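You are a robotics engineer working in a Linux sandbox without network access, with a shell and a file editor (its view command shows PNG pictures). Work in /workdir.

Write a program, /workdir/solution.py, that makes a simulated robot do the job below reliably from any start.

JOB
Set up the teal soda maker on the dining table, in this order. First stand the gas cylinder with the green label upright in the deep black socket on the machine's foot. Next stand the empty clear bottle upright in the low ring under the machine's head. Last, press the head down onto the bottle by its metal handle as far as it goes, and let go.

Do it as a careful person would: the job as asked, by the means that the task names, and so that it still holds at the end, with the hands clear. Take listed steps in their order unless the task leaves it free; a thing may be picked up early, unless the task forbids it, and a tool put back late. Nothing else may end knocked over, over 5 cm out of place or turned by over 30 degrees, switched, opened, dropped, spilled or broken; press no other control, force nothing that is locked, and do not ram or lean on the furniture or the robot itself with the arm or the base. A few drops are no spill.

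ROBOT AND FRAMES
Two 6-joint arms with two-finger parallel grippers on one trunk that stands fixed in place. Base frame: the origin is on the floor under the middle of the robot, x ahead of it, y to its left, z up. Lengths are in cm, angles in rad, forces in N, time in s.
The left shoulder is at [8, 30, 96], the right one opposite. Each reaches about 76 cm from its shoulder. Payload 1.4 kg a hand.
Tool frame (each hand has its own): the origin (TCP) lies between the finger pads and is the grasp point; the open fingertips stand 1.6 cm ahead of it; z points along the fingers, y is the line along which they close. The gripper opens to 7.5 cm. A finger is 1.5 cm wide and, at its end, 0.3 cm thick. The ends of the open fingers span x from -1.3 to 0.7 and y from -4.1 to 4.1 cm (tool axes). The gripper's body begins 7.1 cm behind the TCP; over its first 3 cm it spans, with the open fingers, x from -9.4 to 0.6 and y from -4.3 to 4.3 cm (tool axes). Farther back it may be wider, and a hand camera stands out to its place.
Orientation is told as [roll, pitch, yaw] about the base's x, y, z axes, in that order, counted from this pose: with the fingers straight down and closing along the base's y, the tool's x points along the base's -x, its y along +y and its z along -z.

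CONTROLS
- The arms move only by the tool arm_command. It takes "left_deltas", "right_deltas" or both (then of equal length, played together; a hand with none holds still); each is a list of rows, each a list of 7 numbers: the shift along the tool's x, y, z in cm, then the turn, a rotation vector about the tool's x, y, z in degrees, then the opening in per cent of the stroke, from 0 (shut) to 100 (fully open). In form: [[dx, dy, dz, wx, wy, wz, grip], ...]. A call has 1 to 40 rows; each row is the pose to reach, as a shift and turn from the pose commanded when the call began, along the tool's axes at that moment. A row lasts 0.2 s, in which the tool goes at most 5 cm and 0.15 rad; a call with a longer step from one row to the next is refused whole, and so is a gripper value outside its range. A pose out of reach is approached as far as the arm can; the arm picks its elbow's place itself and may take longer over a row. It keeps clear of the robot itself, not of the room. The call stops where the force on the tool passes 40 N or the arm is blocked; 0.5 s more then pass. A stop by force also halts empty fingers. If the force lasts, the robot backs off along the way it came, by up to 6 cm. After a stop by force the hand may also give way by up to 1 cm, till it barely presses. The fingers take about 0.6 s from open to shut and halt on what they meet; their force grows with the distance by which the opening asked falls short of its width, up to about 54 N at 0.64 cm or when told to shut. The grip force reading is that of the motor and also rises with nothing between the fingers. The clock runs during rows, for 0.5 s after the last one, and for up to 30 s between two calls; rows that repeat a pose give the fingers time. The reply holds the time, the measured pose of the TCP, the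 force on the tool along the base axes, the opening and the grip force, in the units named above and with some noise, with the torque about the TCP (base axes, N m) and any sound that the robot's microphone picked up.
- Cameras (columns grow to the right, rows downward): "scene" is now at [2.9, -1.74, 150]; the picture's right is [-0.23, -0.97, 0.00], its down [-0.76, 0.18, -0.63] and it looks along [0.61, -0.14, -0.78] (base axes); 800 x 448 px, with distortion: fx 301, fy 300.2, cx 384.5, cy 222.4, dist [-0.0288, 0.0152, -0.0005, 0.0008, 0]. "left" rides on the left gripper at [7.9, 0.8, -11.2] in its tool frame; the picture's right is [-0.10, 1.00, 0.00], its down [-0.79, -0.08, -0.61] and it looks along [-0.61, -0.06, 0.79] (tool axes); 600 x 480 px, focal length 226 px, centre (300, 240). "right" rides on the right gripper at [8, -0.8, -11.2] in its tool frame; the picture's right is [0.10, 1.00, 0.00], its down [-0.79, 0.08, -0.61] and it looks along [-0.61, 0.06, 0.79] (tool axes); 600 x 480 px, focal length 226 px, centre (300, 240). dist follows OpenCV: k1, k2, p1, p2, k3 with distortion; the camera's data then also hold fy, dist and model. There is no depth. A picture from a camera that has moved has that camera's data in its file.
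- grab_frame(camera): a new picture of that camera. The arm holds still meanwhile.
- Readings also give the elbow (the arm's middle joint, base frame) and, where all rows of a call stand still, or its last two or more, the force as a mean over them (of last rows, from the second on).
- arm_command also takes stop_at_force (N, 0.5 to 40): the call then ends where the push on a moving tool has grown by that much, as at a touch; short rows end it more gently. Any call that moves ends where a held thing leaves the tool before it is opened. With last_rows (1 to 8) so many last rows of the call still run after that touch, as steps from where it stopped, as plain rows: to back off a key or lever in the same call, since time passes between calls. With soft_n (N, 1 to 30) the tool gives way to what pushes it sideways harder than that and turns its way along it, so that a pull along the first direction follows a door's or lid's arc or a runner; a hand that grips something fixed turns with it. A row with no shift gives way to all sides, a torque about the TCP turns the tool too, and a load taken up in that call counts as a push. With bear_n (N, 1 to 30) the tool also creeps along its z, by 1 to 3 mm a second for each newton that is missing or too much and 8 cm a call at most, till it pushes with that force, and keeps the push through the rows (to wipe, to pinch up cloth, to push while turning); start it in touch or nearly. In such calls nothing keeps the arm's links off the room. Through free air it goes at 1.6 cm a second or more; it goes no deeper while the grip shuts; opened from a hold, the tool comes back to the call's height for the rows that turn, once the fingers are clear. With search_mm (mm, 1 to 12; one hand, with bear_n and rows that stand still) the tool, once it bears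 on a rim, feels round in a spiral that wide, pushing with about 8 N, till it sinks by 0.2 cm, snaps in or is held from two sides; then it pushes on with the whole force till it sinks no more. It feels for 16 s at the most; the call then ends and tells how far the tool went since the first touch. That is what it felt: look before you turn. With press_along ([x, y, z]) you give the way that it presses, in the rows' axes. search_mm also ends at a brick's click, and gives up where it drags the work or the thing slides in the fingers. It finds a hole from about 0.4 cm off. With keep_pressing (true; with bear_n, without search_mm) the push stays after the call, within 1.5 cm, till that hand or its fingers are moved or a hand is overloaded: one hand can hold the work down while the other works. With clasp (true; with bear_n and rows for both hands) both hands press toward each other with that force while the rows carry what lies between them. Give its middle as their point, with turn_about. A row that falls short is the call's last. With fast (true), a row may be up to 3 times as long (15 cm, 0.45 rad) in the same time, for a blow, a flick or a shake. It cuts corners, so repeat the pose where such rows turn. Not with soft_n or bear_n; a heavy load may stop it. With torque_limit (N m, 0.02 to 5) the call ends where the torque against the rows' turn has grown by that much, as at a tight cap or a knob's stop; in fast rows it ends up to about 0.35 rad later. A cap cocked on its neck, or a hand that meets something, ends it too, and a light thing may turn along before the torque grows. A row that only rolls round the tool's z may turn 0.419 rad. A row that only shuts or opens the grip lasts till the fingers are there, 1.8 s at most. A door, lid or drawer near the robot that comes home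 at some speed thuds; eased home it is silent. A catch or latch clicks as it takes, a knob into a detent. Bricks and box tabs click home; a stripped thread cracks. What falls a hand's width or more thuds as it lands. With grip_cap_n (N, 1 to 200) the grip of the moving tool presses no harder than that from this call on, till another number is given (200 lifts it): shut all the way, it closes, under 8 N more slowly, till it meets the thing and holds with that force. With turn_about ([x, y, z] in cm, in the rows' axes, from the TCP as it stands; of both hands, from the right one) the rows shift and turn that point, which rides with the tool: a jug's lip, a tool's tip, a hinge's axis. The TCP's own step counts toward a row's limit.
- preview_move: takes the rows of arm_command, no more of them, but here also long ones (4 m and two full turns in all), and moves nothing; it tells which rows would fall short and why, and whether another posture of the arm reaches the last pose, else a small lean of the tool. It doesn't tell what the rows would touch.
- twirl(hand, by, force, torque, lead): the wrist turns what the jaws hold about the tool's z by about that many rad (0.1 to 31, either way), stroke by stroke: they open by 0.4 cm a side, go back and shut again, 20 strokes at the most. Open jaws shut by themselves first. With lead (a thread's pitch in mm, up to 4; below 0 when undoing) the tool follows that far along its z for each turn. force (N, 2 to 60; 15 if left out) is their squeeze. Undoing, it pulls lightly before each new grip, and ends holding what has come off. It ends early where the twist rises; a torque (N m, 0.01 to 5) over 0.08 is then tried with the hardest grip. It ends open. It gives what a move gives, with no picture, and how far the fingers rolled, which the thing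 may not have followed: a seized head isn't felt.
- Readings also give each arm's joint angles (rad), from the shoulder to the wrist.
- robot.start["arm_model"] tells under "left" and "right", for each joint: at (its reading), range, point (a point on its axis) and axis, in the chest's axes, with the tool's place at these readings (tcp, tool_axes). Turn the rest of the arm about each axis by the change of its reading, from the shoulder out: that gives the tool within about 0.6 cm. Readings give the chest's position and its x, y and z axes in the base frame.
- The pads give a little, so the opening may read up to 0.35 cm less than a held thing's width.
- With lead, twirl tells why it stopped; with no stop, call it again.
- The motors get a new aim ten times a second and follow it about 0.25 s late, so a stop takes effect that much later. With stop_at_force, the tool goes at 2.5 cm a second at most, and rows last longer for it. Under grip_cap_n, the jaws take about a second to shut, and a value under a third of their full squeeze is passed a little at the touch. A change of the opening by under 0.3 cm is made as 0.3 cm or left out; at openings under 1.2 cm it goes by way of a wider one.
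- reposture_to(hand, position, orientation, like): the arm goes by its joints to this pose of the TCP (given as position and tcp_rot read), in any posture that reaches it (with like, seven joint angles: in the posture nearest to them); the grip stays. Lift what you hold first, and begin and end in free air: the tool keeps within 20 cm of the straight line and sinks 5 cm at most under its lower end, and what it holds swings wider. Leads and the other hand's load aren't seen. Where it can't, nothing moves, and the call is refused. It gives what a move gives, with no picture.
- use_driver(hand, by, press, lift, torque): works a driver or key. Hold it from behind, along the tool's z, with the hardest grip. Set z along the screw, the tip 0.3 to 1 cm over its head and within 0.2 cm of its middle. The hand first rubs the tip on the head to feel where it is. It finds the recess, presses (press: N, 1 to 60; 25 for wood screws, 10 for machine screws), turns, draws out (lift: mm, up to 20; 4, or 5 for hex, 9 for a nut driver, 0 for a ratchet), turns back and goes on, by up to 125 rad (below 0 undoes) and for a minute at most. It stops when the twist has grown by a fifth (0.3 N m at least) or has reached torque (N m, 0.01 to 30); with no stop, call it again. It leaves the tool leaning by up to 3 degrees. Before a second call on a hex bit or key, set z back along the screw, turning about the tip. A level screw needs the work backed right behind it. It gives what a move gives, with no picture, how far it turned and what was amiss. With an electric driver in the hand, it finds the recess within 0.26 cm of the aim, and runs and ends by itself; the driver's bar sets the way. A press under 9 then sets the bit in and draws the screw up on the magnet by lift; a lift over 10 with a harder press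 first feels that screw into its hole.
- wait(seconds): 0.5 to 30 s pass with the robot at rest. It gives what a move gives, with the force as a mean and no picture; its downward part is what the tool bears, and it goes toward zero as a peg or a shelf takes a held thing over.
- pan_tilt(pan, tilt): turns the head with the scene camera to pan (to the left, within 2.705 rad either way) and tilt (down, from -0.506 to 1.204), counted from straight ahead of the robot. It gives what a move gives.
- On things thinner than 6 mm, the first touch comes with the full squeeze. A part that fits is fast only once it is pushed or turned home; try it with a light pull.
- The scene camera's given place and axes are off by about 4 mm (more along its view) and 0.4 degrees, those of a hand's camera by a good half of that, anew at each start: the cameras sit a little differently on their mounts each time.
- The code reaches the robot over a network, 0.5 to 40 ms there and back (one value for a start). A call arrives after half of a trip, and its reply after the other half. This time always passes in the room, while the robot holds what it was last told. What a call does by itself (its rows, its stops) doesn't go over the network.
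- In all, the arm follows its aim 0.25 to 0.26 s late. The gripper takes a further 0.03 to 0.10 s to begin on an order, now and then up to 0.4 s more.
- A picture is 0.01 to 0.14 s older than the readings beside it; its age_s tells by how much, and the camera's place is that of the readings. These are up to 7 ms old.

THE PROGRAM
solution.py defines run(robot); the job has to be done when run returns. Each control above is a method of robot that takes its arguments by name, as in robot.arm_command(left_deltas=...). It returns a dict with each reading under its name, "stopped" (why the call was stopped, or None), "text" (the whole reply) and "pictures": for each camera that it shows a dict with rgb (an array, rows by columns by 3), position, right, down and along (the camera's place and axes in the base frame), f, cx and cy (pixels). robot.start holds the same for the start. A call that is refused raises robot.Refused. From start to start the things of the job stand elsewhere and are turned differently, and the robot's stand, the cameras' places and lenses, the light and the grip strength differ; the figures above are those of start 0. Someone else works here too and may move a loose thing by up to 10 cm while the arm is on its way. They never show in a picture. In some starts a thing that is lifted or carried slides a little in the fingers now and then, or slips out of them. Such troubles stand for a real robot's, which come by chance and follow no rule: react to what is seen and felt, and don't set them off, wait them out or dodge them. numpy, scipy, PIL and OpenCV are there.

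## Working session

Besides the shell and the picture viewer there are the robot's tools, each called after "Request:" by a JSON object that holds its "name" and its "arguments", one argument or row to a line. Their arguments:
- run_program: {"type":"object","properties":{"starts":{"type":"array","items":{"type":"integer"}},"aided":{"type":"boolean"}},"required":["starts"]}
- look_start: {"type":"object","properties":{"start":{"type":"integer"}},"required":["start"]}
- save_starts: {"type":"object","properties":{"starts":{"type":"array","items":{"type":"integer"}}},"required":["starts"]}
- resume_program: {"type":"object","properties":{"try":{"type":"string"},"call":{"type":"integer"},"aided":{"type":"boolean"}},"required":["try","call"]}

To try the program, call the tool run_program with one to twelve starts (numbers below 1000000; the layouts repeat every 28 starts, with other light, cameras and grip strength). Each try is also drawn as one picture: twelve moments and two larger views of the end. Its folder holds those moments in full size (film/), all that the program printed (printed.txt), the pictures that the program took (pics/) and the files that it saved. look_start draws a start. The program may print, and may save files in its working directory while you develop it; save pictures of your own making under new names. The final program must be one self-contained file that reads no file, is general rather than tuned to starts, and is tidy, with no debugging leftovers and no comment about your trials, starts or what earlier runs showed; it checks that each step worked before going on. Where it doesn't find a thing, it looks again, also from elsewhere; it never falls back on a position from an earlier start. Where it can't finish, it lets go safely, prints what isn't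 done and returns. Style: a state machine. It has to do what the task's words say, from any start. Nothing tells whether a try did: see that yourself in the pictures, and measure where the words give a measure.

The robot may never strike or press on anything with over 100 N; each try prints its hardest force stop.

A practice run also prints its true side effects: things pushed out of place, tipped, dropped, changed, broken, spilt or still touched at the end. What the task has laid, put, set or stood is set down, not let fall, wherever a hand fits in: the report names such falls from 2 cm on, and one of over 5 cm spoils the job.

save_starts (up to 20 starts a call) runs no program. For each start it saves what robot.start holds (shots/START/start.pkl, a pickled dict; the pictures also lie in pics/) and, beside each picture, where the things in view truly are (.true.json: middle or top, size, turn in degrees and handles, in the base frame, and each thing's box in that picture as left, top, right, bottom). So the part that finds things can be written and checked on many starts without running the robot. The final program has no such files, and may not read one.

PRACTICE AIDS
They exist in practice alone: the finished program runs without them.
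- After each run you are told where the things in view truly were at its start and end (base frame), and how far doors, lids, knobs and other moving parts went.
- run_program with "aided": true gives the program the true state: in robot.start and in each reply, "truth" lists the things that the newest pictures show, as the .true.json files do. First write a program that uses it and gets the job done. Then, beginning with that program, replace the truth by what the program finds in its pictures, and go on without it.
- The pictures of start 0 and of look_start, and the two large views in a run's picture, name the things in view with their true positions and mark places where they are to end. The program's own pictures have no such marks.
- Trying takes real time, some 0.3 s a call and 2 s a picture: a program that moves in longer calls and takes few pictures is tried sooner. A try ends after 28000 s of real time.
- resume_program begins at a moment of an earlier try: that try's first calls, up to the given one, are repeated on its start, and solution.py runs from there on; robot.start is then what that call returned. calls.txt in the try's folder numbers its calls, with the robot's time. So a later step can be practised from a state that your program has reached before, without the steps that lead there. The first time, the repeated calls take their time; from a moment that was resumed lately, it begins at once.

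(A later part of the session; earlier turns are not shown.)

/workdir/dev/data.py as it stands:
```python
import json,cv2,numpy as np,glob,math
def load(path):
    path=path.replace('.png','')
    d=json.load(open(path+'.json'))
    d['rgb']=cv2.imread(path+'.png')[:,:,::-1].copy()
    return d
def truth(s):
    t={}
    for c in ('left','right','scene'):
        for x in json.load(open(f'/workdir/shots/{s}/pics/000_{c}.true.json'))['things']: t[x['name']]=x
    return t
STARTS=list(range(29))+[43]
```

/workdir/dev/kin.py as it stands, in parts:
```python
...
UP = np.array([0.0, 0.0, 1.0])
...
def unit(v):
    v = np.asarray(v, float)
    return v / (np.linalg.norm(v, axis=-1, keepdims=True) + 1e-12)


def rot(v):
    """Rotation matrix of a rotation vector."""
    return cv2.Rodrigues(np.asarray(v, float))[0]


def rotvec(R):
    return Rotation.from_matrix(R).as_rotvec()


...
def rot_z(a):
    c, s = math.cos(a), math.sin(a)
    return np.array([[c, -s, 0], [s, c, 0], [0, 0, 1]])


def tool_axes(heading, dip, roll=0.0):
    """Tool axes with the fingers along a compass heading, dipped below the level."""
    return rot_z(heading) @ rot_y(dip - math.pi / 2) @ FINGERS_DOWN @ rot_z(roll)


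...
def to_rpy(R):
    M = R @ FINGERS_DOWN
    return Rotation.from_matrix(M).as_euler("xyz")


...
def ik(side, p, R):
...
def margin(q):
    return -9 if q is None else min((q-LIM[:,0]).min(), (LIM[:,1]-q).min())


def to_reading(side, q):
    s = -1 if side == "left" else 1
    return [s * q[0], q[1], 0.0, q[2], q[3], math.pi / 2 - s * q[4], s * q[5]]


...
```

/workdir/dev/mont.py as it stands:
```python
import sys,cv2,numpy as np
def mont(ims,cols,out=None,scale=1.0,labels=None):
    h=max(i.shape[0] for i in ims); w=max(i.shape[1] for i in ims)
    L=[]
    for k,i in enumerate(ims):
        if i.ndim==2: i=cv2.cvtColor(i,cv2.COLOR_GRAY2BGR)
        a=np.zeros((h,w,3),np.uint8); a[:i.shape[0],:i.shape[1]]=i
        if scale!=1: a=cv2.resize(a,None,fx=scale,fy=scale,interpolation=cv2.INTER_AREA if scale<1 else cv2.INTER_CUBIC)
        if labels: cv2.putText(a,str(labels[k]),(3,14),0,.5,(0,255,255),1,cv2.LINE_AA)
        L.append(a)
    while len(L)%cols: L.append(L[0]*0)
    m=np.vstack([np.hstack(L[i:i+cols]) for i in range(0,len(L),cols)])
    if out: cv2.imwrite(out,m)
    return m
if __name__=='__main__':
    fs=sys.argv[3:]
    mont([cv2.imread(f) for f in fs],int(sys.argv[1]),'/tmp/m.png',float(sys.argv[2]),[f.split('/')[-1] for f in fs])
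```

View /tmp/m.png

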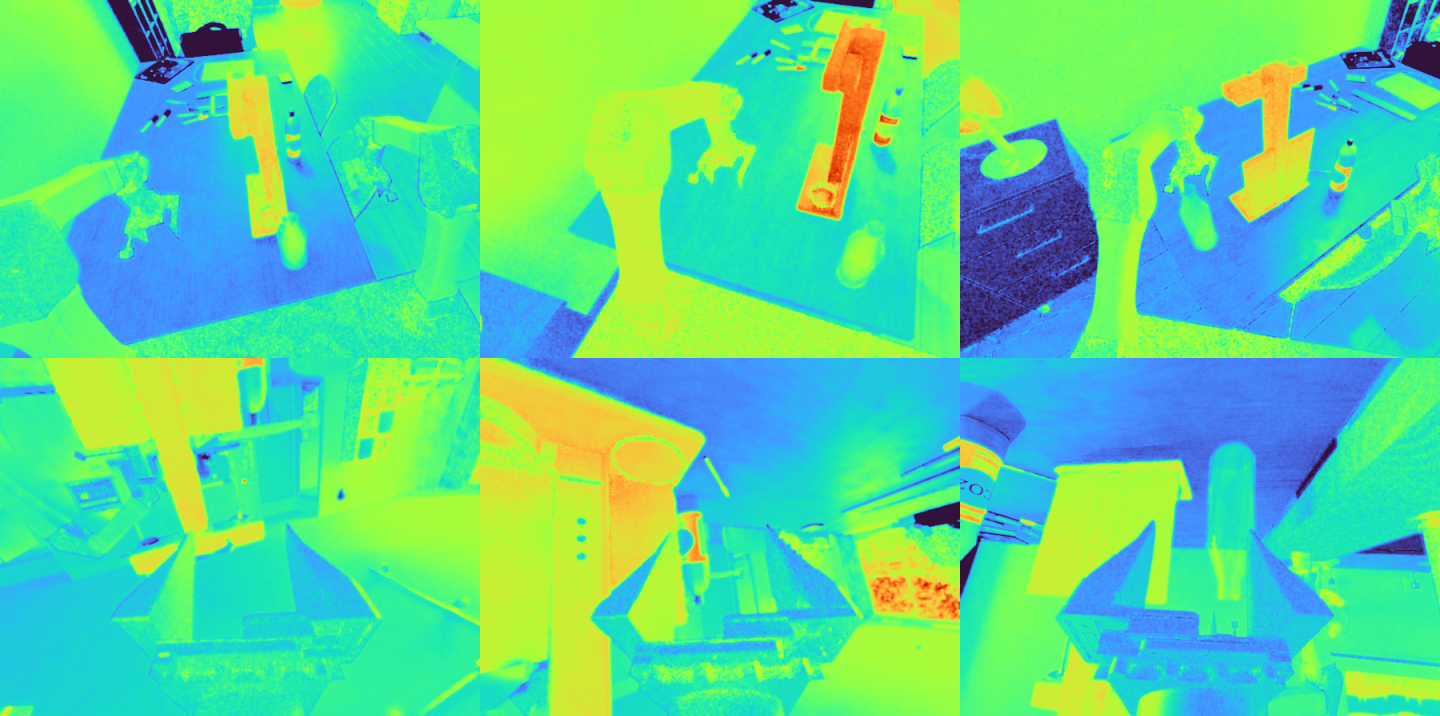

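View /tmp/z.png

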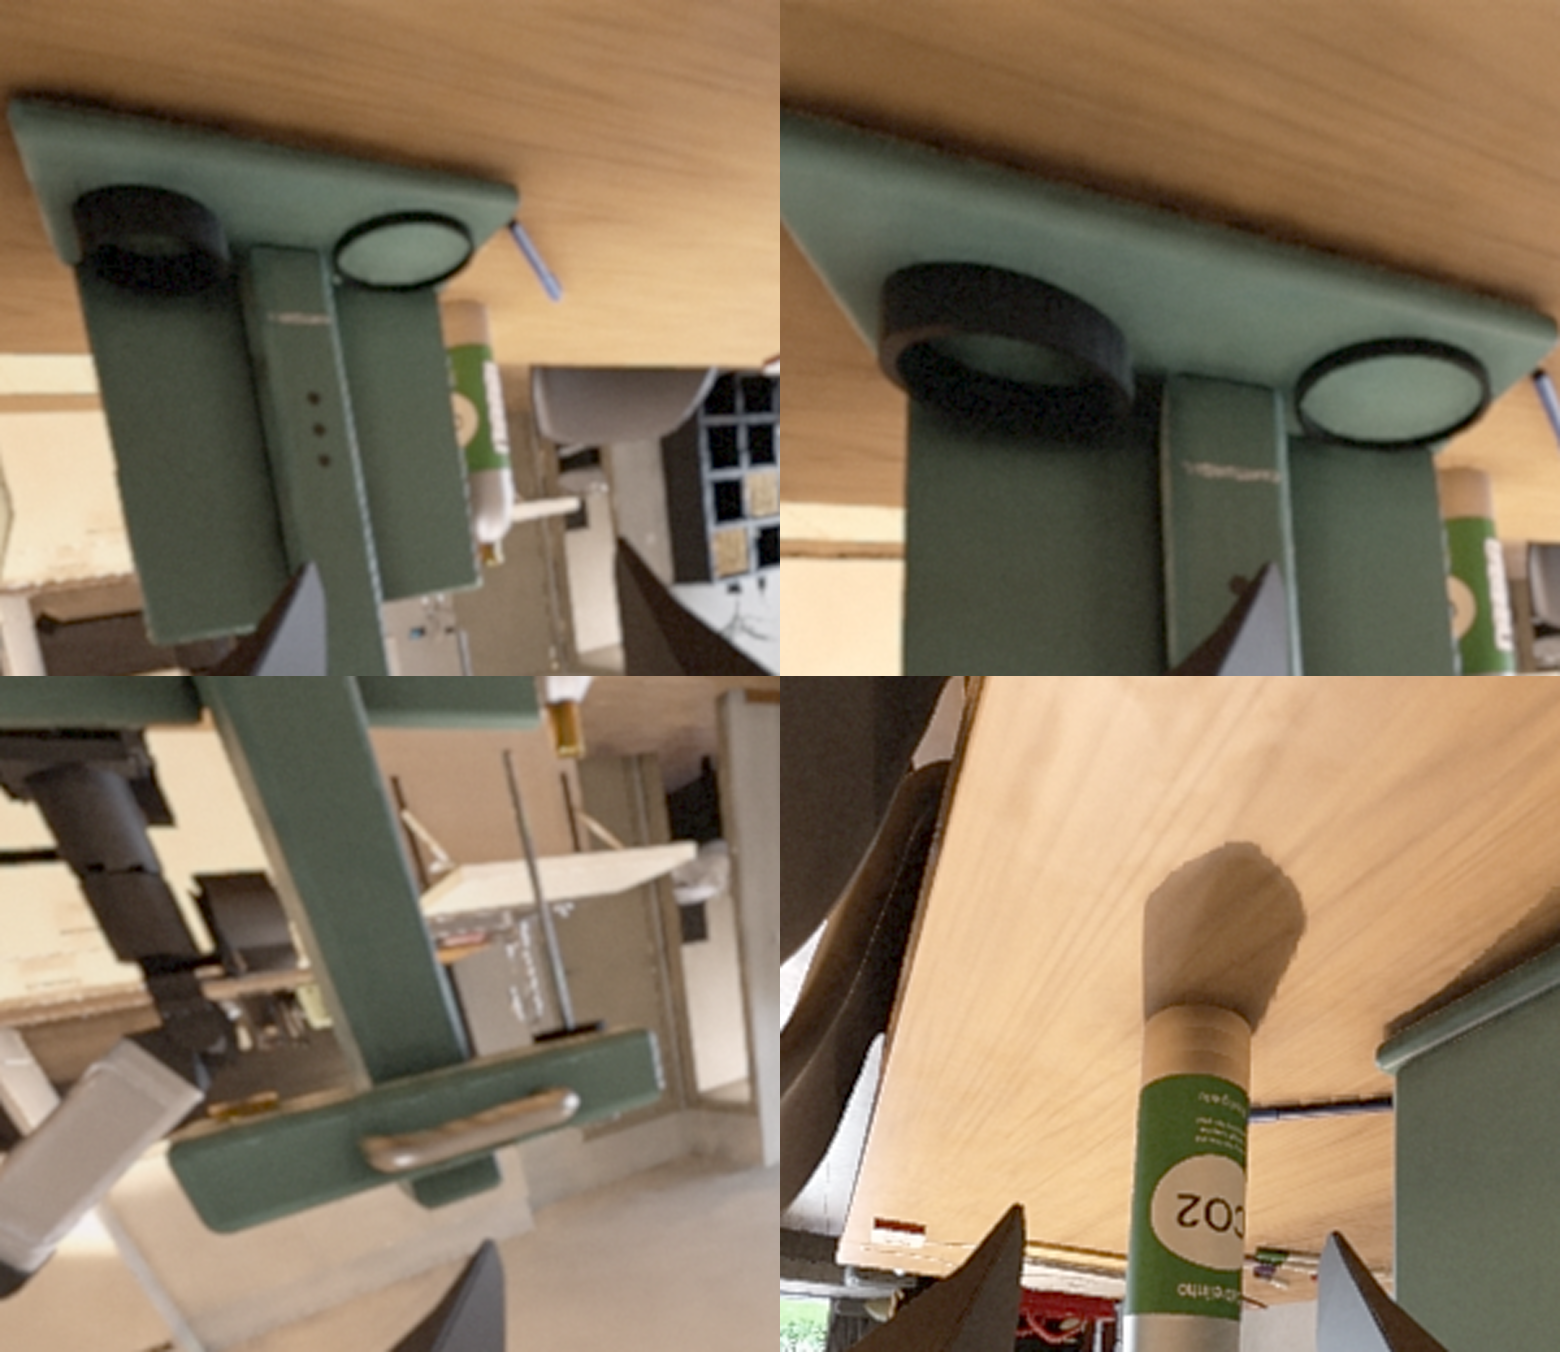

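```bash
cd /workdir/dev && cat > vis0.py <<'EOF'
from kin import *
class View:
    def __init__(s,pic):
        s.rgb=np.asarray(pic['rgb']).astype(np.float32)
        s.h,s.w=s.rgb.shape[:2]
        s.C=np.array(pic['position'],float)
        U,_,Vt=np.linalg.svd(np.array([pic['right'],pic['down'],pic['along']],float).T); s.R=U@Vt
        s.f=np.array([pic['f'],pic.get('fy',pic['f'])]); s.c=np.array([pic['cx'],pic['cy']])-PIX
        s.dist=pic.get('dist')
        s.C0,s.R0=s.C.copy(),s.R.copy()
        s.free=np.ones((s.h,s.w),np.uint8)
    def pix(s,Q):
        z=np.maximum(Q[...,2:],.5); x=Q[...,:2]/z
        if s.dist is not None:
            k1,k2,p1,p2,k3=s.dist; a,b=x[...,0],x[...,1]; r2=a*a+b*b; g=1+r2*(k1+r2*(k2+r2*k3))
            x=np.stack([a*g+2*p1*a*b+p2*(r2+2*a*a),b*g+p1*(r2+2*b*b)+2*p2*a*b],-1)
        return x*s.f+s.c
    def project(s,P): return s.pix((P-s.C)@s.R)
    def ray(s,p):
        p=np.asarray(p,float); x=(p-s.c)/s.f
        for _ in range(5):
            Q=np.concatenate([x,np.ones(x.shape[:-1]+(1,))],-1); x=x+(p-s.pix(Q))/s.f
        return unit(Q@s.R.T)
PIX=0.5
def teal(a): return (a[...,1]-a[...,0])/(a[...,1]+a[...,0]+20)
def sample(img,p):
    sh=p.shape[:-1]; q=p.reshape(-1,2).astype(np.float32); n=len(q); w=1000
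    q=np.concatenate([q,np.zeros(((-n)%w,2),np.float32)]).reshape(-1,w,2)
    o=cv2.remap(img,q,None,cv2.INTER_LINEAR,borderMode=cv2.BORDER_REPLICATE)
    return o.reshape((-1,)+img.shape[2:])[:n].reshape(sh+img.shape[2:])
def tri(vs,ps):
    A=np.zeros((3,3));b=np.zeros(3)
    for v,p in zip(vs,ps):
        d=v.ray(p); M=np.eye(3)-np.outer(d,d); A+=M; b+=M@v.C
    return np.linalg.solve(A,b)
def to_machine(v,t):
    m=t['soda maker']; Z=rot_z(math.radians(m['yaw']-180)); o=np.array(m['centre'][:2]+[76.])
    v.C=Z.T@(v.C-o); v.R=Z.T@v.R; v.C0,v.R0=v.C.copy(),v.R.copy(); return v
def onplane(v,p,ax,val):
    d=v.ray(p); return v.C+d*(val-v.C[ax])/d[ax]
EOF
python3 -c "
from vis0 import *
from data import *
np.set_printoptions(precision=2,suppress=True)
V={};off={}
for k,s in enumerate((15,12,10,43)):
    t=truth(s); V[s]=to_machine(View(load(f'/workdir/shots/{s}/pics/000_scene')),t)
    b=t['soda maker']['box']; off[s]=np.array([(b[0]+b[2])//2+20-100-k*200,(b[1]+b[3])//2+20-170])
P=lambda s,x,y: np.array([x,y])/2.5+off[s]
print('foot',onplane(V[15],P(15,128,622),2,0),onplane(V[15],P(15,65,545),2,2.2),onplane(V[12],P(12,560,648),2,0))
print('wall top near',tri([V[15],V[10]],[P(15,110,438),P(10,1250,485)]))
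print('wall far',onplane(V[15],P(15,333,332),1,-6),onplane(V[15],P(15,203,400),1,-6),onplane(V[15],P(15,250,372),1,-6))
print('col top',onplane(V[15],P(15,213,170),2,47.5),onplane(V[15],P(15,163,140),2,47.5),onplane(V[15],P(15,262,148),2,47.5),onplane(V[10],P(10,1122,85),2,47.5),onplane(V[10],P(10,1228,50),2,47.5))
print('bar near front top',tri([V[15],V[12]],[P(15,43,188),P(12,638,230)]),'bar near front bot',tri([V[15],V[12]],[P(15,50,232),P(12,636,272)]))
print('block near back top',tri([V[15],V[12]],[P(15,95,222),P(12,748,235)]),'bot',tri([V[15],V[12]],[P(15,100,265),P(12,740,282)]))
print('far back top',tri([V[15],V[12]],[P(15,308,132),P(12,792,55)]),'far front',onplane(V[12],P(12,705,47),2,44.8))
print('nozzle',onplane(V[15],P(15,257,298),1,0))
print('handle',onplane(V[12],P(12,607,180),2,42.8),onplane(V[12],P(12,630,110),2,42.8))
print('cyl',[onplane(V[15],P(15,*p),0,18.9) for p in [(445,360),(443,385),(440,410),(420,450),(400,515)]])
"
```

```text
foot [-11.67  -4.92   0.  ] [-12.27   6.37   2.2 ] [-13.29   5.74   0.  ]
wall top near [-11.87  -4.35  25.83]
wall far [12.13 -6.   27.68] [-3.03 -6.   27.36] [ 2.13 -6.   27.86]
col top [-2.24 -5.57 47.5 ] [-2.28  0.19 47.5 ] [ 2.58 -5.06 47.5 ] [-2.37  0.33 47.5 ] [ 0.75 -5.69 47.5 ]
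bar near front top [-11.11   3.11  44.64] bar near front bot [-10.98   2.95  41.45]
block near back top [-10.43  -2.88  44.72] bot [-10.37  -3.01  41.49]
far back top [ 9.21 -2.81 45.69] far front [ 9.82  3.02 44.8 ]
nozzle [ 7.86  0.   29.86]
handle [-4.98  6.22 42.8 ] [ 3.76  6.75 42.8 ]
cyl [array([ 18.9 , -13.96,  26.24]), array([ 18.9 , -14.49,  23.61]), array([ 18.9 , -14.95,  20.79]), array([ 18.9 , -14.07,  14.67]), array([ 18.9 , -13.95,   4.39])]
```

```bash
cd /workdir/dev && cat > ba.py <<'EOF'
from vis0 import *
from data import *
from mont import mont
import itertools,pickle,sys
from scipy.optimize import least_squares
from scipy.sparse import lil_matrix
np.set_printoptions(precision=2,suppress=True,linewidth=160)
PAR=dict(fr=.5,cu0=-2.8,cu1=2.2,cv0=-6,cv1=.5,cr=.6,au0=-12.2,bu1=12.2,wv0=-5.9,wv1=-4.7,wh=27.2,wr=.4,
 hu0=-11.2,hu1=10.2,hv0=.7,hv1=3.5,hw0=40.7,hw1=44.8,hr=.6,ku0=-10.6,ku1=10,kv0=-3,
 sro=3.9,sh=3.,tro=4.8,th=.6,tri=4.4,sri=3.4,bias=0.)
def boxes(p):
    return [((-13.5,-6.5,0),(13.5,6.5,2.2),p['fr']),((p['cu0'],p['cv0'],0),(p['cu1'],p['cv1'],47.5),p['cr']),
     ((p['au0'],p['wv0'],1),(p['cu0']+1,p['wv1'],p['wh']),p['wr']),((p['cu1']-1,p['wv0'],1),(p['bu1'],p['wv1'],p['wh']),p['wr']),
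     ((p['hu0'],p['hv0'],p['hw0']),(p['hu1'],p['hv1'],p['hw1']),p['hr']),
     ((p['ku0'],p['kv0'],p['hw0']),(p['ku1'],p['hv0']+1,p['hw1']),p['hr'])]
def edges(p):
    A=[];T=[];N1=[];N2=[];r=[]
    for (lo,hi,rr),(l0,h0,_) in zip(boxes(p),boxes(PAR)):
        lo=np.array(lo)+rr;hi=np.array(hi)-rr
        for ax in range(3):
            a,b=(ax+1)%3,(ax+2)%3; n=max(2,int((h0[ax]-l0[ax]-1)/.6)); fr=(np.arange(n)+.5)/n
            for sa,sb in itertools.product((0,1),(0,1)):
                P=np.zeros((n,3)); P[:,ax]=lo[ax]+fr*(hi[ax]-lo[ax]); P[:,a]=(lo,hi)[sa][a]; P[:,b]=(lo,hi)[sb][b]
                A.append(P);T.append(np.tile(np.eye(3)[ax],(n,1)));N1.append(np.tile(np.eye(3)[a]*(2*sa-1),(n,1)));N2.append(np.tile(np.eye(3)[b]*(2*sb-1),(n,1)));r.append(np.full(n,rr))
    nb=sum(map(len,A))
    an=np.arange(48)*2*np.pi/48; rad=np.stack([np.cos(an),np.sin(an),0*an],1)
    for u,ri,ro,h in((-8.2,p['sri'],p['sro'],p['sh']),(7.5,p['tri'],p['tro'],p['th'])):
        for R_,so in((ri,-1),(ro,1)):
            for z,sz in((2.2,-1),(2.2+h,1)):
                A.append(rad*R_+[u,0,z]);T.append(np.cross(UP,rad));N1.append(rad*so);N2.append(np.tile(UP*sz,(48,1)));r.append(np.zeros(48))
    A,T,N1,N2,r=map(np.concatenate,(A,T,N1,N2,r))
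    return A,T,N1,N2,r,np.arange(len(A))>=nb
def sil(E,C,idx=slice(None)):
    A,T,N1,N2,r=[e[idx] for e in E[:5]]
    n=unit(np.cross(T,A-C)); n*=np.sign((n*(N1+N2)).sum(1))[:,None]
    ok=((n*N1).sum(1)>0)&((n*N2).sum(1)>0)
    return A+n*r[:,None],n,ok
def hit(p,C,P):
    d=P-C; best=np.full(len(P),np.inf); kind=np.zeros(len(P),int)
    with np.errstate(all='ignore'):
        for lo,hi,r in boxes(p):
            t0=(np.array(lo)+.3*r-C)/d;t1=(np.array(hi)-.3*r-C)/d
            a=np.minimum(t0,t1).max(1);b=np.maximum(t0,t1).min(1); m=(a<b)&(a>0)&(a<best); best[m]=a[m];kind[m]=1
        for u,ri,ro,h in((-8.2,p['sri'],p['sro'],p['sh']),(7.5,p['tri'],p['tro'],p['th'])):
            for z in np.linspace(2.2,2.2+h,16):
                t=(z-C[2])/d[:,2]; rr=np.hypot(C[0]+t*d[:,0]-u,C[1]+t*d[:,1]); m=(rr>ri)&(rr<ro)&(t>0)&(t<best); best[m]=t[m];kind[m]=2
    return best,kind
GP=np.array([(150,480),(180,385),(128,325),(232,205),(252,205),(252,340),(296,310),(348,308),(348,197),(368,197),(490,325),(440,405),(400,480)])
def mask(v,side):
    g=GP.copy()
    if side=='right': g=np.array([(150,480),(150,400),(108,322),(230,192),(252,192),(245,308),(310,312),(348,340),(348,203),(370,203),(480,320),(430,405),(400,480)])
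    cv2.fillPoly(v.free,[g],0)
def visible(p,E,v):
    P,n,ok=sil(E,v.C); ring=E[5]; dist=np.linalg.norm(P-v.C,axis=1); px=dist/v.f[0]
    t,k=hit(p,v.C,P+n*(3*px)[:,None]); t1,k1=hit(p,v.C,P+n*(.15)); t2,k2=hit(p,v.C,P-n*.1)
    ok&=np.where(ring,(k==1)&(k2==2)&(t>.95),(k==0)&(k1==0))
    a=v.project(P); b=v.project(P+E[1]*.05); tt=unit(b-a); nn=np.stack([-tt[:,1],tt[:,0]],1)
    nn*=np.sign(((v.project(P+n*.05)-a)*nn).sum(1))[:,None]
    ok&=((P-v.C)@v.R[:,2]>3)&(a[:,0]>6)&(a[:,1]>6)&(a[:,0]<v.w-7)&(a[:,1]<v.h-7)
    ok&=sample(v.free,a)>0
    i=np.flatnonzero(ok); return i,P[i],a[i],nn[i]
def measure(v,a,nn,ring,K):
    s=np.arange(-K-4,K+4.01,.5); tt=np.stack([-nn[:,1],nn[:,0]],1)
    pr=sum(sample(v.rgb,a[:,None]+s[None,:,None]*nn[:,None]+o*tt[:,None]) for o in(-1.2,0,1.2))/3
    n=len(s); sl=lambda o:pr[:,8+o:n-8+o]
    ins=(sl(-4)+sl(-6)+sl(-8))/3; out=(sl(4)+sl(6))/2
    g=np.linalg.norm(sl(1)+sl(2)-sl(-1)-sl(-2),axis=2)
    gl=(sl(1)+sl(2)-sl(-1)-sl(-2))[...,1]
    gate=np.clip((teal(ins)-teal(out)-.03)/.08,0,1)
    g=np.where(ring[:,None],gl,g); gate=np.where(ring[:,None],1,gate)
    pk=np.zeros_like(g,bool); pk[:,1:-1]=(g[:,1:-1]>g[:,:-2])&(g[:,1:-1]>=g[:,2:])
    sc=pk*gate*np.maximum(g,0)/(np.abs(g)+40)*np.exp(-.5*(s[8:-8]/K)**2); j=np.clip(sc.argmax(1),1,g.shape[1]-2); I=np.arange(len(a))
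    d=s[8:-8][j]+.5*.5*(g[I,j-1]-g[I,j+1])/np.minimum(g[I,j-1]-2*g[I,j]+g[I,j+1],-1e-6)
    return d,sc[I,j]>.25
def coarse(p,E,v,pivot):
    i,P,a,nn=visible(p,E,v); m=~E[5][i]; P,nn=P[m],nn[m]
    t=cv2.GaussianBlur(teal(v.rgb),(0,0),2.5); best=(-9,0)
    g=np.radians(np.arange(-7.5,7.6,1.5))
    for w in itertools.product(g,g,g):
        D=rot(w); C=pivot+D@(v.C0-pivot); R=D@v.R0; a=v.pix((P-C)@R)
        sc=(np.clip(sample(t,a-5*nn)-sample(t,a+5*nn),-.05,.15)*sample(v.free,a)).mean()
        if sc>best[0]: best=(sc,C,R)
    v.C,v.R=best[1:]
def draw(p,E,v,sc=1):
    im=cv2.resize((255*(v.rgb[:,:,::-1]/255)**.7).astype(np.uint8),None,fx=sc,fy=sc,interpolation=cv2.INTER_CUBIC); i,P,a,nn=visible(p,E,v)
    for q in a: cv2.circle(im,tuple(np.round(((q+.5)*sc-.5)*16).astype(int).tolist()),12,(0,0,255),-1,cv2.LINE_AA,4)
    return im
if __name__=='__main__':
    V=[]
    for s in STARTS:
        v=to_machine(View(load(f'/workdir/shots/{s}/pics/000_scene')),truth(s)); v.name=str(s); v.side='scene'; V.append(v)
    p=dict(PAR); E=edges(p)
    for f in sorted(glob.glob('/workdir/runs/004_start0/pics/*t.png'))[2:]:
        v=to_machine(View(load(f)),truth(0)); v.name=f.split('/')[-1]; v.side=v.name[4:-4]; mask(v,v.side)
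        v.tcp=v.C+v.R[:,2]*13.7
        coarse(p,E,v,v.tcp); V.append(v)
    keys=list(p)
    for it,K in enumerate((8,6,4,3,2.5,2,2)):
        E=edges(p); obs=[]
        for v in V:
            i,P,a,nn=visible(p,E,v); d,ok=measure(v,a,nn,E[5][i],K if v.side!='scene' else min(K,4))
            if v.side=='scene': ok&=~E[5][i]
            obs.append((i[ok],(a+d[:,None]*nn)[ok],nn[ok]))
        for gn in range(3):
            E=edges(p); Ek=[edges({**p,k:p[k]+1e-3}) for k in keys]; n=len(keys)+6*len(V); H=np.zeros((n,n)); b=np.zeros(n); allr=[]
            for j,(v,(i,m,nn)) in enumerate(zip(V,obs)):
                res=lambda E,C,R,bias=0:((v.pix((sil(E,C,i)[0]-C)@R)-m)*nn).sum(1)+bias+p['bias']
                r=res(E,v.C,v.R); J=np.zeros((len(r),n))
                for k in range(len(keys)): J[:,k]=(res(Ek[k],v.C,v.R,1e-3*(keys[k]=='bias'))-r)*1e3
                o=len(keys)+6*j
                for k in range(3):
                    e=np.eye(3)[k]; J[:,o+k]=(res(E,v.C+e*1e-3,v.R)-r)*1e3; J[:,o+3+k]=(res(E,v.C,rot(e*1e-4)@v.R)-r)*1e4
                w=1/(1+(r/(K/4))**2)*(1 if v.side!='scene' else .5); H+=J.T@(J*w[:,None]); b+=J.T@(r*w); allr.append(r); v.rms=np.median(abs(r)); v.n=len(r)
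                sg=np.array([.4]*3+[.007]*3) if v.side=='scene' else np.array([1.]*3+[.06]*3)
                x=np.r_[v.C-v.C0,rotvec(v.R@v.R0.T)]; H[o:o+6,o:o+6]+=np.diag(1/sg**2); b[o:o+6]+=x/sg**2
            for k,kk in enumerate(keys): H[k,k]+=4; b[k]+=4*(p[kk]-PAR[kk])
            dx=-np.linalg.solve(H,b)
            for k,kk in enumerate(keys): p[kk]+=dx[k]
            for j,v in enumerate(V): o=len(keys)+6*j; v.C=v.C+dx[o:o+3]; v.R=rot(dx[o+3:o+6])@v.R
        print(it,np.median(abs(np.concatenate(allr))))
    print({k:round(float(x),2) for k,x in p.items()})
    S=np.array([np.r_[v.R0.T@(v.C-v.C0),np.degrees(v.R0.T@rotvec(v.R@v.R0.T))] for v in V if v.side=='scene']); print(S.mean(0),S.std(0))
    for v in V:
        if v.side!='scene': print(v.name,v.n,round(v.rms,2),'tcp err',v.C+v.R[:,2]*13.7-v.tcp,'rot',np.degrees(rotvec(v.R@v.R0.T)))
    pickle.dump((p,V),open('ba.pkl','wb'))
    E=edges(p); mont([draw(p,E,v) for v in V if v.name[:3] in('004','008','010','017','031','038')],3,'/tmp/m.png')
EOF
time python3 ba.py
```

```text
0 0.28071486610364915
1 0.23938164862996403
2 0.22542316019188996
3 0.20116977387718116
4 0.18639842989970046
5 0.17269432980536292
6 0.17031833293075738
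{'fr': 1.42, 'cu0': -2.87, 'cu1': 1.92, 'cv0': -6.04, 'cv1': -0.14, 'cr': 0.78, 'au0': -12.65, 'bu1': 12.27, 'wv0': -6.02, 'wv1': -4.77, 'wh': 26.36, 'wr': 0.26, 'hu0': -11.45, 'hu1': 10.99, 'hv0': 0.62, 'hv1': 3.28, 'hw0': 40.84, 'hw1': 44.74, 'hr': 0.75, 'ku0': -11.01, 'ku1': 10.03, 'kv0': -2.91, 'sro': 3.89, 'sh': 2.11, 'tro': 4.98, 'th': 0.53, 'tri': 4.51, 'sri': 3.39, 'bias': 0.16}
[ 0.14 -0.   -0.09 -0.12 -0.01  0.  ] [0.21 0.17 0.35 0.2  0.25 0.22]
004_left.png 267 0.24 tcp err [-0.31  0.04  0.18] rot [ 1.43 -3.07  0.03]
006_left.png 208 0.2 tcp err [-0.6  -0.19  0.21] rot [ 0.32 -3.42  0.38]
008_left.png 91 0.21 tcp err [-0.14 -0.15 -1.53] rot [ 0.47 -3.86 -0.87]
010_left.png 142 0.35 tcp err [0.33 0.56 0.34] rot [-0.38 -3.5  -3.88]
012_left.png 106 0.24 tcp err [-0.87  0.07  0.36] rot [ 0.09 -2.45  1.03]
015_left.png 183 0.26 tcp err [-0.24 -0.12  0.31] rot [ 0.36 -3.24  0.53]
017_left.png 227 0.22 tcp err [-0.23 -0.2   0.09] rot [ 0.16 -3.04  0.17]
019_left.png 184 0.19 tcp err [ 0.01 -0.09  0.42] rot [-0.04 -3.14 -0.3 ]
021_left.png 183 0.18 tcp err [-0.81 -0.2   0.88] rot [-0.3  -3.41  0.37]
024_left.png 271 0.29 tcp err [-0.31 -0.34  0.49] rot [-0.08 -3.43  0.21]
029_right.png 61 0.12 tcp err [-0.94 -0.25 -0.04] rot [ 1.35 -1.06 -3.8 ]
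031_right.png 72 0.16 tcp err [-0.31 -0.07  0.14] rot [ 1.18  0.62 -1.97]
033_right.png 106 0.15 tcp err [-0.19  0.27 -0.03] rot [ 0.55  1.22 -1.82]
035_right.png 183 0.16 tcp err [ 0.02 -0.2   0.05] rot [-0.14  0.75 -1.7 ]
038_right.png 185 0.16 tcp err [-0.01 -0.23  0.07] rot [-0.91  0.4  -1.49]
real	0m10.340s
user	0m15.427s
sys	0m0.675s
```

View /tmp/m.png

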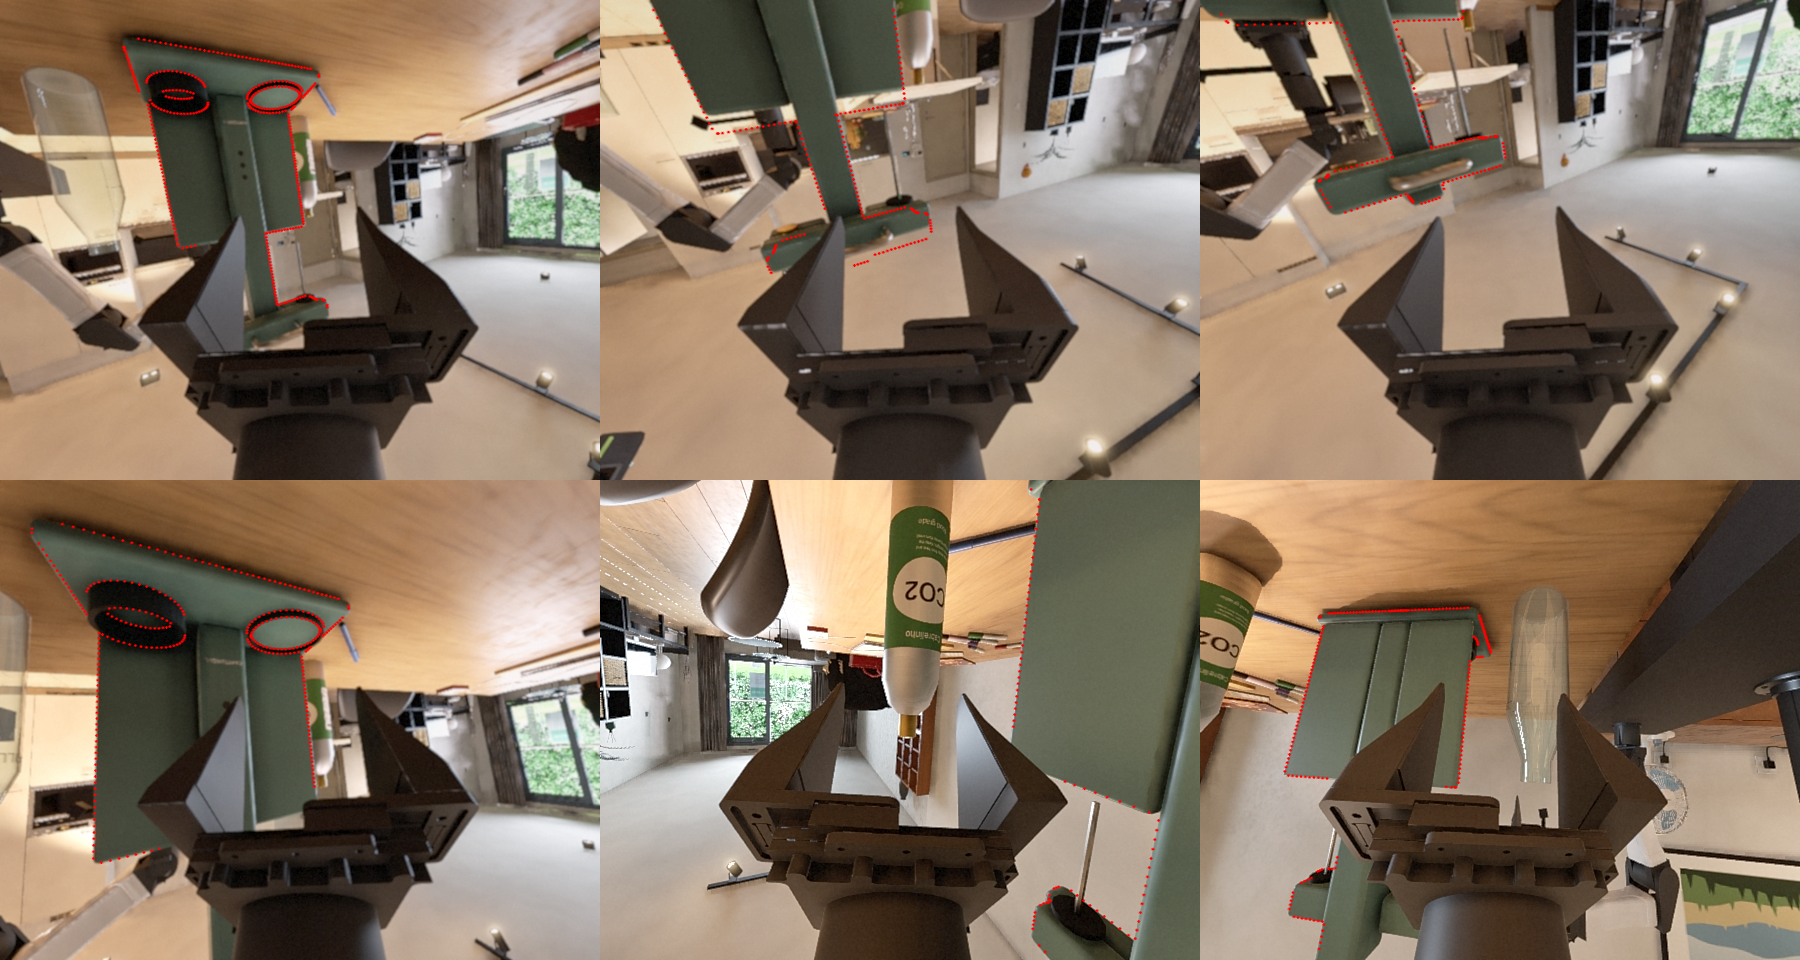

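```bash
cd /workdir/dev && cat > ex2.py <<'EOF'

import pickle
def run(robot):
    r=math.radians
    log=[]
    def go(side,p,hd,dp,ro=0):
        R=tool_axes(r(hd),r(dp),r(ro)); q=ik(side,p,R)
        if margin(q)<0: print('no ik',p); return
        try:
            x=robot.reposture_to(hand=side,position=[float(v) for v in p],orientation=[float(v) for v in to_rpy(R)],like=[float(v) for v in to_reading(side,q)])
        except robot.Refused as e:
            print('refused',e); return
        if x['stopped']: print(x['stopped'])
        y=robot.grab_frame(camera=side); log.append((side,x,y['pictures'][side]))
    for a in LEFT: go('left',*a)
    for a in RIGHT: go('right',*a)
    pickle.dump(log,open('log.pkl','wb'))
LEFT=[((48,28,100),-60,30),((55,24,104),-70,20),((55,20,112),-70,10),((52,22,119),-55,10),((62,22,100),-60,20),((68,20,96),-65,35),((62,14,92),-55,50),((58,12,96),-50,25,20),((50,16,92),-80,45,-25),((44,14,92),-60,55),((38,14,100),-30,30),((38,16,108),-20,20,25),((30,14,104),-50,30,-20),((30,28,96),-30,35)]
RIGHT=[((45,-30,100),50,30),((60,-28,100),65,25),((66,-26,96),75,35),((56,-24,110),60,15),((48,-20,100),45,25,25),((44,-24,94),70,45,-20),((36,-20,110),35,25),((33,-24,96),60,40)]
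EOF
cat kin.py ex2.py > ../solution.py; cd ..; python3 -c "
from solution import *
for s,L in (('left',LEFT),('right',RIGHT)):
  print([round(float(margin(ik(s,a[0],tool_axes(*np.radians(a[1:]))))),2) for a in L])
"
```

```text
[0.56, 0.36, 0.26, 0.48, 0.52, -9.0, 0.62, 0.94, 0.62, 0.95, 0.68, 0.77, 0.73, 0.46]
[0.62, 0.46, -9.0, 0.41, 0.82, 0.55, 0.93, 0.76]
```

Request:
{"name": "run_program", "arguments": {
  "starts": [0,28,56,84]
}}

```text
start 0: the program ran to its end; ended at 23 s after 40 calls; force stops 0; side effects: soda head was not taken as far as it goes; picture: runs/005_start0/film.png
truly, at the start (base frame, cm): gas cylinder middle [71.9, -13.0, 88.5], turned -90.0 degrees; gas cylinder bay top [44.8, 1.0, 78.2], turned 180.0 degrees; soda bottle middle [30.4, -4.6, 88.5], turned 96.0 degrees; soda bottle seat top [60.5, 1.0, 78.2], turned 180.0 degrees; soda maker head middle [52.7, 1.8, 118.7], slid to 0.09 (shut 0.0, open 13.1); soda maker middle [53.0, 1.0, 99.7], turned 180.0 degrees; dining chair middle [62.0, -15.0, 42.4], turned 180.0 degrees
truly, at the end (base frame, cm): gas cylinder middle [71.9, -13.0, 88.5], turned -90.0 degrees; gas cylinder bay top [44.8, 1.0, 78.2], turned 180.0 degrees; soda bottle middle [30.4, -4.6, 88.5], turned 96.0 degrees; soda bottle seat top [60.5, 1.0, 78.2], turned 180.0 degrees; soda maker head middle [52.7, 1.8, 118.7], slid to 0.09 (shut 0.0, open 13.1); soda maker middle [53.0, 1.0, 99.7], turned 180.0 degrees; fizz key middle [60.5, 1.4, 121.0], slid to -0.0 (shut 0.0, open 0.3)
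truly, parts that move: soda maker head slides from 0 (shut) to 131 (open) mm: 0.9 at the start, 0.9 to 0.9 on the way, 0.9 at the end; fizz key slides from 0 (shut) to 3 (open) mm: -0 at the start, -0 to -0 on the way, -0 at the end
no ik (68, 20, 96)
no ik (66, -26, 96)

start 28: the program ran to its end; ended at 23 s after 40 calls; force stops 0; side effects: soda head was not taken as far as it goes; picture: runs/005_start28/film.png
truly, at the start (base frame, cm): gas cylinder middle [71.9, -13.0, 88.5], turned -90.0 degrees; gas cylinder bay top [44.8, 1.0, 78.2], turned 180.0 degrees; soda bottle middle [30.4, -4.6, 88.5], turned 96.0 degrees; soda bottle seat top [60.5, 1.0, 78.2], turned 180.0 degrees; soda maker head middle [52.7, 1.8, 118.7], slid to 0.09 (shut 0.0, open 13.1); soda maker middle [53.0, 1.0, 99.7], turned 180.0 degrees; dining chair middle [62.0, -15.0, 42.4], turned 180.0 degrees
truly, at the end (base frame, cm): gas cylinder middle [71.9, -13.0, 88.5], turned -90.0 degrees; gas cylinder bay top [44.8, 1.0, 78.2], turned 180.0 degrees; soda bottle middle [30.4, -4.6, 88.5], turned 96.0 degrees; soda bottle seat top [60.5, 1.0, 78.2], turned 180.0 degrees; soda maker head middle [52.7, 1.8, 118.7], slid to 0.09 (shut 0.0, open 13.1); soda maker middle [53.0, 1.0, 99.7], turned 180.0 degrees; fizz key middle [60.5, 1.4, 121.0], slid to -0.0 (shut 0.0, open 0.3)
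truly, parts that move: soda maker head slides from 0 (shut) to 131 (open) mm: 0.9 at the start, 0.9 to 0.9 on the way, 0.9 at the end; fizz key slides from 0 (shut) to 3 (open) mm: -0 at the start, -0 to -0 on the way, -0 at the end
no ik (68, 20, 96)
no ik (66, -26, 96)

start 56: the program ran to its end; ended at 22 s after 40 calls; force stops 0; side effects: soda head was not taken as far as it goes; picture: runs/005_start56/film.png
truly, at the start (base frame, cm): gas cylinder middle [71.9, -13.0, 88.5], turned -90.0 degrees; gas cylinder bay top [44.8, 1.0, 78.2], turned 180.0 degrees; soda bottle middle [30.4, -4.6, 88.5], turned 96.0 degrees; soda bottle seat top [60.5, 1.0, 78.2], turned 180.0 degrees; soda maker head middle [52.7, 1.8, 118.7], slid to 0.09 (shut 0.0, open 13.1); soda maker middle [53.0, 1.0, 99.7], turned 180.0 degrees; dining chair middle [62.0, -15.0, 42.4], turned 180.0 degrees
truly, at the end (base frame, cm): gas cylinder middle [71.9, -13.0, 88.5], turned -90.0 degrees; gas cylinder bay top [44.8, 1.0, 78.2], turned 180.0 degrees; soda bottle middle [30.4, -4.6, 88.5], turned 96.0 degrees; soda bottle seat top [60.5, 1.0, 78.2], turned 180.0 degrees; soda maker head middle [52.7, 1.8, 118.7], slid to 0.09 (shut 0.0, open 13.1); soda maker middle [53.0, 1.0, 99.7], turned 180.0 degrees; fizz key middle [60.5, 1.4, 121.0], slid to -0.0 (shut 0.0, open 0.3)
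truly, parts that move: soda maker head slides from 0 (shut) to 131 (open) mm: 0.9 at the start, 0.9 to 0.9 on the way, 0.9 at the end; fizz key slides from 0 (shut) to 3 (open) mm: -0 at the start, -0 to -0 on the way, -0 at the end
no ik (68, 20, 96)
no ik (66, -26, 96)

start 84: the program ran to its end; ended at 22 s after 40 calls; force stops 0; side effects: soda head was not taken as far as it goes; picture: runs/005_start84/film.png
truly, at the start (base frame, cm): gas cylinder middle [71.9, -13.0, 88.5], turned -90.0 degrees; gas cylinder bay top [44.8, 1.0, 78.2], turned 180.0 degrees; soda bottle middle [30.4, -4.6, 88.5], turned 96.0 degrees; soda bottle seat top [60.5, 1.0, 78.2], turned 180.0 degrees; soda maker head middle [52.7, 1.8, 118.7], slid to 0.09 (shut 0.0, open 13.1); soda maker middle [53.0, 1.0, 99.7], turned 180.0 degrees; dining chair middle [62.0, -15.0, 42.4], turned 180.0 degrees
truly, at the end (base frame, cm): gas cylinder middle [71.9, -13.0, 88.5], turned -90.0 degrees; gas cylinder bay top [44.8, 1.0, 78.2], turned 180.0 degrees; soda bottle middle [30.4, -4.6, 88.5], turned 96.0 degrees; soda bottle seat top [60.5, 1.0, 78.2], turned 180.0 degrees; soda maker head middle [52.7, 1.8, 118.7], slid to 0.09 (shut 0.0, open 13.1); soda maker middle [53.0, 1.0, 99.7], turned 180.0 degrees; fizz key middle [60.5, 1.4, 121.0], slid to -0.0 (shut 0.0, open 0.3)
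truly, parts that move: soda maker head slides from 0 (shut) to 131 (open) mm: 0.9 at the start, 0.9 to 0.9 on the way, 0.9 at the end; fizz key slides from 0 (shut) to 3 (open) mm: -0 at the start, -0 to -0 on the way, -0 at the end
no ik (68, 20, 96)
no ik (66, -26, 96)
```

```bash
cd /workdir/dev && python3 - <<'EOF'
s=open('ba.py').read()
s=s.replace(s[s.index('PAR=dict'):s.index('def boxes')],"""PAR=dict(fr=.6,fw0=.3,fu=13.5,fv0=-6.5,fv1=6.5,cu0=-2.85,cu1=1.95,cv0=-6,cv1=0.,cr=.7,au0=-12.6,bu1=12.3,wv0=-6,wv1=-4.8,wh=26.3,wr=.3,
 hu0=-11.4,hu1=10.9,hv0=.6,hv1=3.3,hw0=40.8,hw1=44.8,hr=.7,ku0=-11,ku1=10.,kv0=-2.9,lv0=-2.9,
 sro=3.9,sh=2.2,tro=4.9,th=.55,tri=4.4,sri=3.4,bias=0.)
""")
s=s.replace("((-13.5,-6.5,0),(13.5,6.5,2.2),p['fr']),((p['cu0'],p['cv0'],0)","((-p['fu'],p['fv0'],p['fw0']),(p['fu'],p['fv1'],2.2),p['fr']),((p['cu0'],p['cv0'],1)")
s=s.replace("((p['ku0'],p['kv0'],p['hw0']),(p['ku1'],p['hv0']+1,p['hw1']),p['hr'])]","((p['ku0'],p['kv0'],p['hw0']),(-1,p['hv0']+1,p['hw1']),p['hr']),((0,p['lv0'],p['hw0']),(p['ku1'],p['hv0']+1,p['hw1']),p['hr'])]")
a=s.index("    for f in sorted(glob"); b=s.index("    keys=list(p)")
s=s[:a]+"""    for st in (0,28,56,84):
      log=pickle.load(open(f'/workdir/runs/005_start{st}/log.pkl','rb'))
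      for sd in ('left','right'):
        W=[]
        for k,(side,x,pic) in enumerate(log):
            if side!=sd: continue
            v=to_machine(View(pic),truth(0)); v.name=f'{st}_{k}'; v.st=st; v.side=side; mask(v,side); v.x=x
            v.tcp=v.C+v.R[:,2]*13.7
            if len(W)<3 or k in(6,7): coarse(p,E,v,v.tcp)
            W.append(v)
        D=rot(np.median([rotvec(v.R@v.R0.T) for v in W if abs(v.R-v.R0).max()>0],0))
        for v in W: v.C=v.tcp+D@(v.C0-v.tcp); v.R=D@v.R0
        V+=W
"""+s[b:]
s=s.replace("(8,6,4,3,2.5,2,2)","(12,10,8,6,4,3,2.5,2,2)").replace("np.array([1.]*3+[.06]*3)","np.array([.8]*3+[.05]*3)").replace("w=1/(1+(r/(K/4))**2)*","w=(2/K)**2/(1+(r/(K/4))**2)*")
s=s.replace("v.name[:3] in('004','008','010','017','031','038')","v.name in('28_0','56_2','84_5','28_18')").replace("],3,'/tmp/m.png')","],2,'/tmp/m.png')").replace("draw(p,E,v) for","draw(p,E,v,1.3) for")
s=s.replace("if v.side!='scene': print(","if v.side!='scene' and v.st in (28,56): print(")
open('ba.py','w').write(s)
EOF
time python3 ba.py
```

```text
0 0.4313774157112823
1 0.34746019515777604
2 0.307476528421579
3 0.2718486060194427
4 0.23460419623140413
5 0.2111733512045022
6 0.19644776179735388
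7 0.18179268225180584
8 0.18103106231940796
{'fr': 1.03, 'fw0': 0.35, 'fu': 13.6, 'fv0': -6.58, 'fv1': 6.6, 'cu0': -2.98, 'cu1': 2.0, 'cv0': -6.09, 'cv1': -0.05, 'cr': 0.91, 'au0': -12.78, 'bu1': 12.38, 'wv0': -6.09, 'wv1': -4.54, 'wh': 26.44, 'wr': 0.65, 'hu0': -11.45, 'hu1': 10.97, 'hv0': 0.19, 'hv1': 3.3, 'hw0': 40.89, 'hw1': 44.65, 'hr': 0.52, 'ku0': -10.88, 'ku1': 9.87, 'kv0': -2.95, 'lv0': -2.88, 'sro': 3.9, 'sh': 2.3, 'tro': 5.0, 'th': 0.72, 'tri': 4.49, 'sri': 3.38, 'bias': -0.23}
[ 0.16  0.    0.08 -0.1  -0.06  0.05] [0.21 0.16 0.35 0.2  0.25 0.21]
28_0 313 0.23 tcp err [-0.6   0.25  0.5 ] rot [ 1.8  -2.36 -0.36]
28_1 204 0.26 tcp err [-0.76  0.53 -0.25] rot [ 0.79 -2.64 -0.14]
28_2 129 0.22 tcp err [-1.01  0.35  0.01] rot [ 0.45 -3.05  0.04]
28_3 147 0.24 tcp err [-1.15 -0.26  1.1 ] rot [ 0.99 -3.65 -0.93]
28_4 189 0.22 tcp err [-1.11  0.25  0.  ] rot [ 0.37 -2.38  0.66]
28_5 223 0.21 tcp err [-0.59 -0.33  0.82] rot [ 0.53 -3.33 -0.13]
28_6 200 0.21 tcp err [-0.98 -0.03  0.73] rot [ 0.54 -2.77  0.65]
28_7 265 0.18 tcp err [-0.72 -0.1   0.3 ] rot [ 0.75 -3.16 -0.28]
28_8 223 0.17 tcp err [-0.55 -0.14  0.7 ] rot [ 0.45 -2.85 -0.34]
28_9 223 0.2 tcp err [-1.18 -0.35  0.93] rot [-0.55 -3.06  0.25]
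28_10 183 0.23 tcp err [-1.35 -0.32  0.95] rot [-1.02 -2.92  0.28]
28_11 259 0.24 tcp err [-1.28 -0.42  0.57] rot [-0.47 -3.73  0.35]
28_12 277 0.22 tcp err [-0.95  0.36  0.91] rot [ 1.59 -2.78  0.22]
28_13 207 0.24 tcp err [ 0.08 -0.42  0.09] rot [ 0.65  0.87 -0.59]
28_14 159 0.17 tcp err [-0.3  -0.33 -0.05] rot [-0.06  1.45 -1.36]
28_15 135 0.16 tcp err [ 0.11 -0.3   0.17] rot [ 0.84  1.2  -0.52]
28_16 136 0.12 tcp err [-0.11 -0.15  0.33] rot [ 1.04  0.6  -1.45]
28_17 150 0.11 tcp err [-0.17 -0.23  0.07] rot [-0.28  0.8  -0.95]
28_18 155 0.14 tcp err [-0.11 -0.53  0.55] rot [ 1.28  0.13 -0.87]
28_19 154 0.17 tcp err [-0.1  -0.31  0.12] rot [ 0.16  0.58 -1.07]
56_0 324 0.19 tcp err [-0.15 -0.04  0.6 ] rot [ 1.36 -3.05  0.3 ]
56_1 183 0.17 tcp err [-0.13 -0.07  0.29] rot [ 0.9  -3.13  0.23]
56_2 132 0.19 tcp err [-0.49 -0.01  0.53] rot [ 0.25 -3.18  0.92]
56_3 174 0.23 tcp err [-0.66 -0.42  1.33] rot [ 1.09 -3.29  0.22]
56_4 179 0.2 tcp err [-0.33 -0.13  0.45] rot [ 0.43 -2.73  0.75]
56_5 197 0.25 tcp err [ 0.13 -0.7   0.7 ] rot [ 0.63 -3.23  0.11]
56_6 188 0.25 tcp err [-0.32 -0.37  1.1 ] rot [ 0.2  -2.97  0.75]
56_7 261 0.19 tcp err [ 0.12 -0.56  0.29] rot [ 0.85 -3.41 -0.06]
56_8 204 0.19 tcp err [ 0.15 -0.49  0.66] rot [ 0.04 -3.27 -0.1 ]
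56_9 221 0.22 tcp err [-0.31 -0.26  1.34] rot [-0.24 -3.25  0.35]
56_10 190 0.27 tcp err [-0.66 -0.44  1.48] rot [-0.87 -3.16  0.29]
56_11 269 0.16 tcp err [-0.27 -0.36  0.95] rot [-0.12 -3.85  0.36]
56_12 275 0.22 tcp err [-0.01  0.18  1.08] rot [ 1.68 -3.22  0.06]
56_13 197 0.24 tcp err [-0.53 -0.32  0.09] rot [ 0.47  1.34 -1.08]
56_14 154 0.21 tcp err [-0.48 -0.55 -0.09] rot [-0.12  1.69 -0.99]
56_15 134 0.19 tcp err [-0.3  -0.49 -0.25] rot [ 0.77  1.49 -0.65]
56_16 134 0.1 tcp err [-0.55 -0.15  0.08] rot [ 1.17  0.9  -1.44]
56_17 150 0.2 tcp err [-0.11 -0.88  0.22] rot [-0.84  1.25 -0.43]
56_18 161 0.12 tcp err [-0.59 -0.59  0.14] rot [ 1.29  0.53 -0.74]
56_19 138 0.15 tcp err [-0.48 -0.55  0.02] rot [-0.05  0.98 -1.28]
real	0m32.192s
user	0m51.475s
sys	0m1.321s
```

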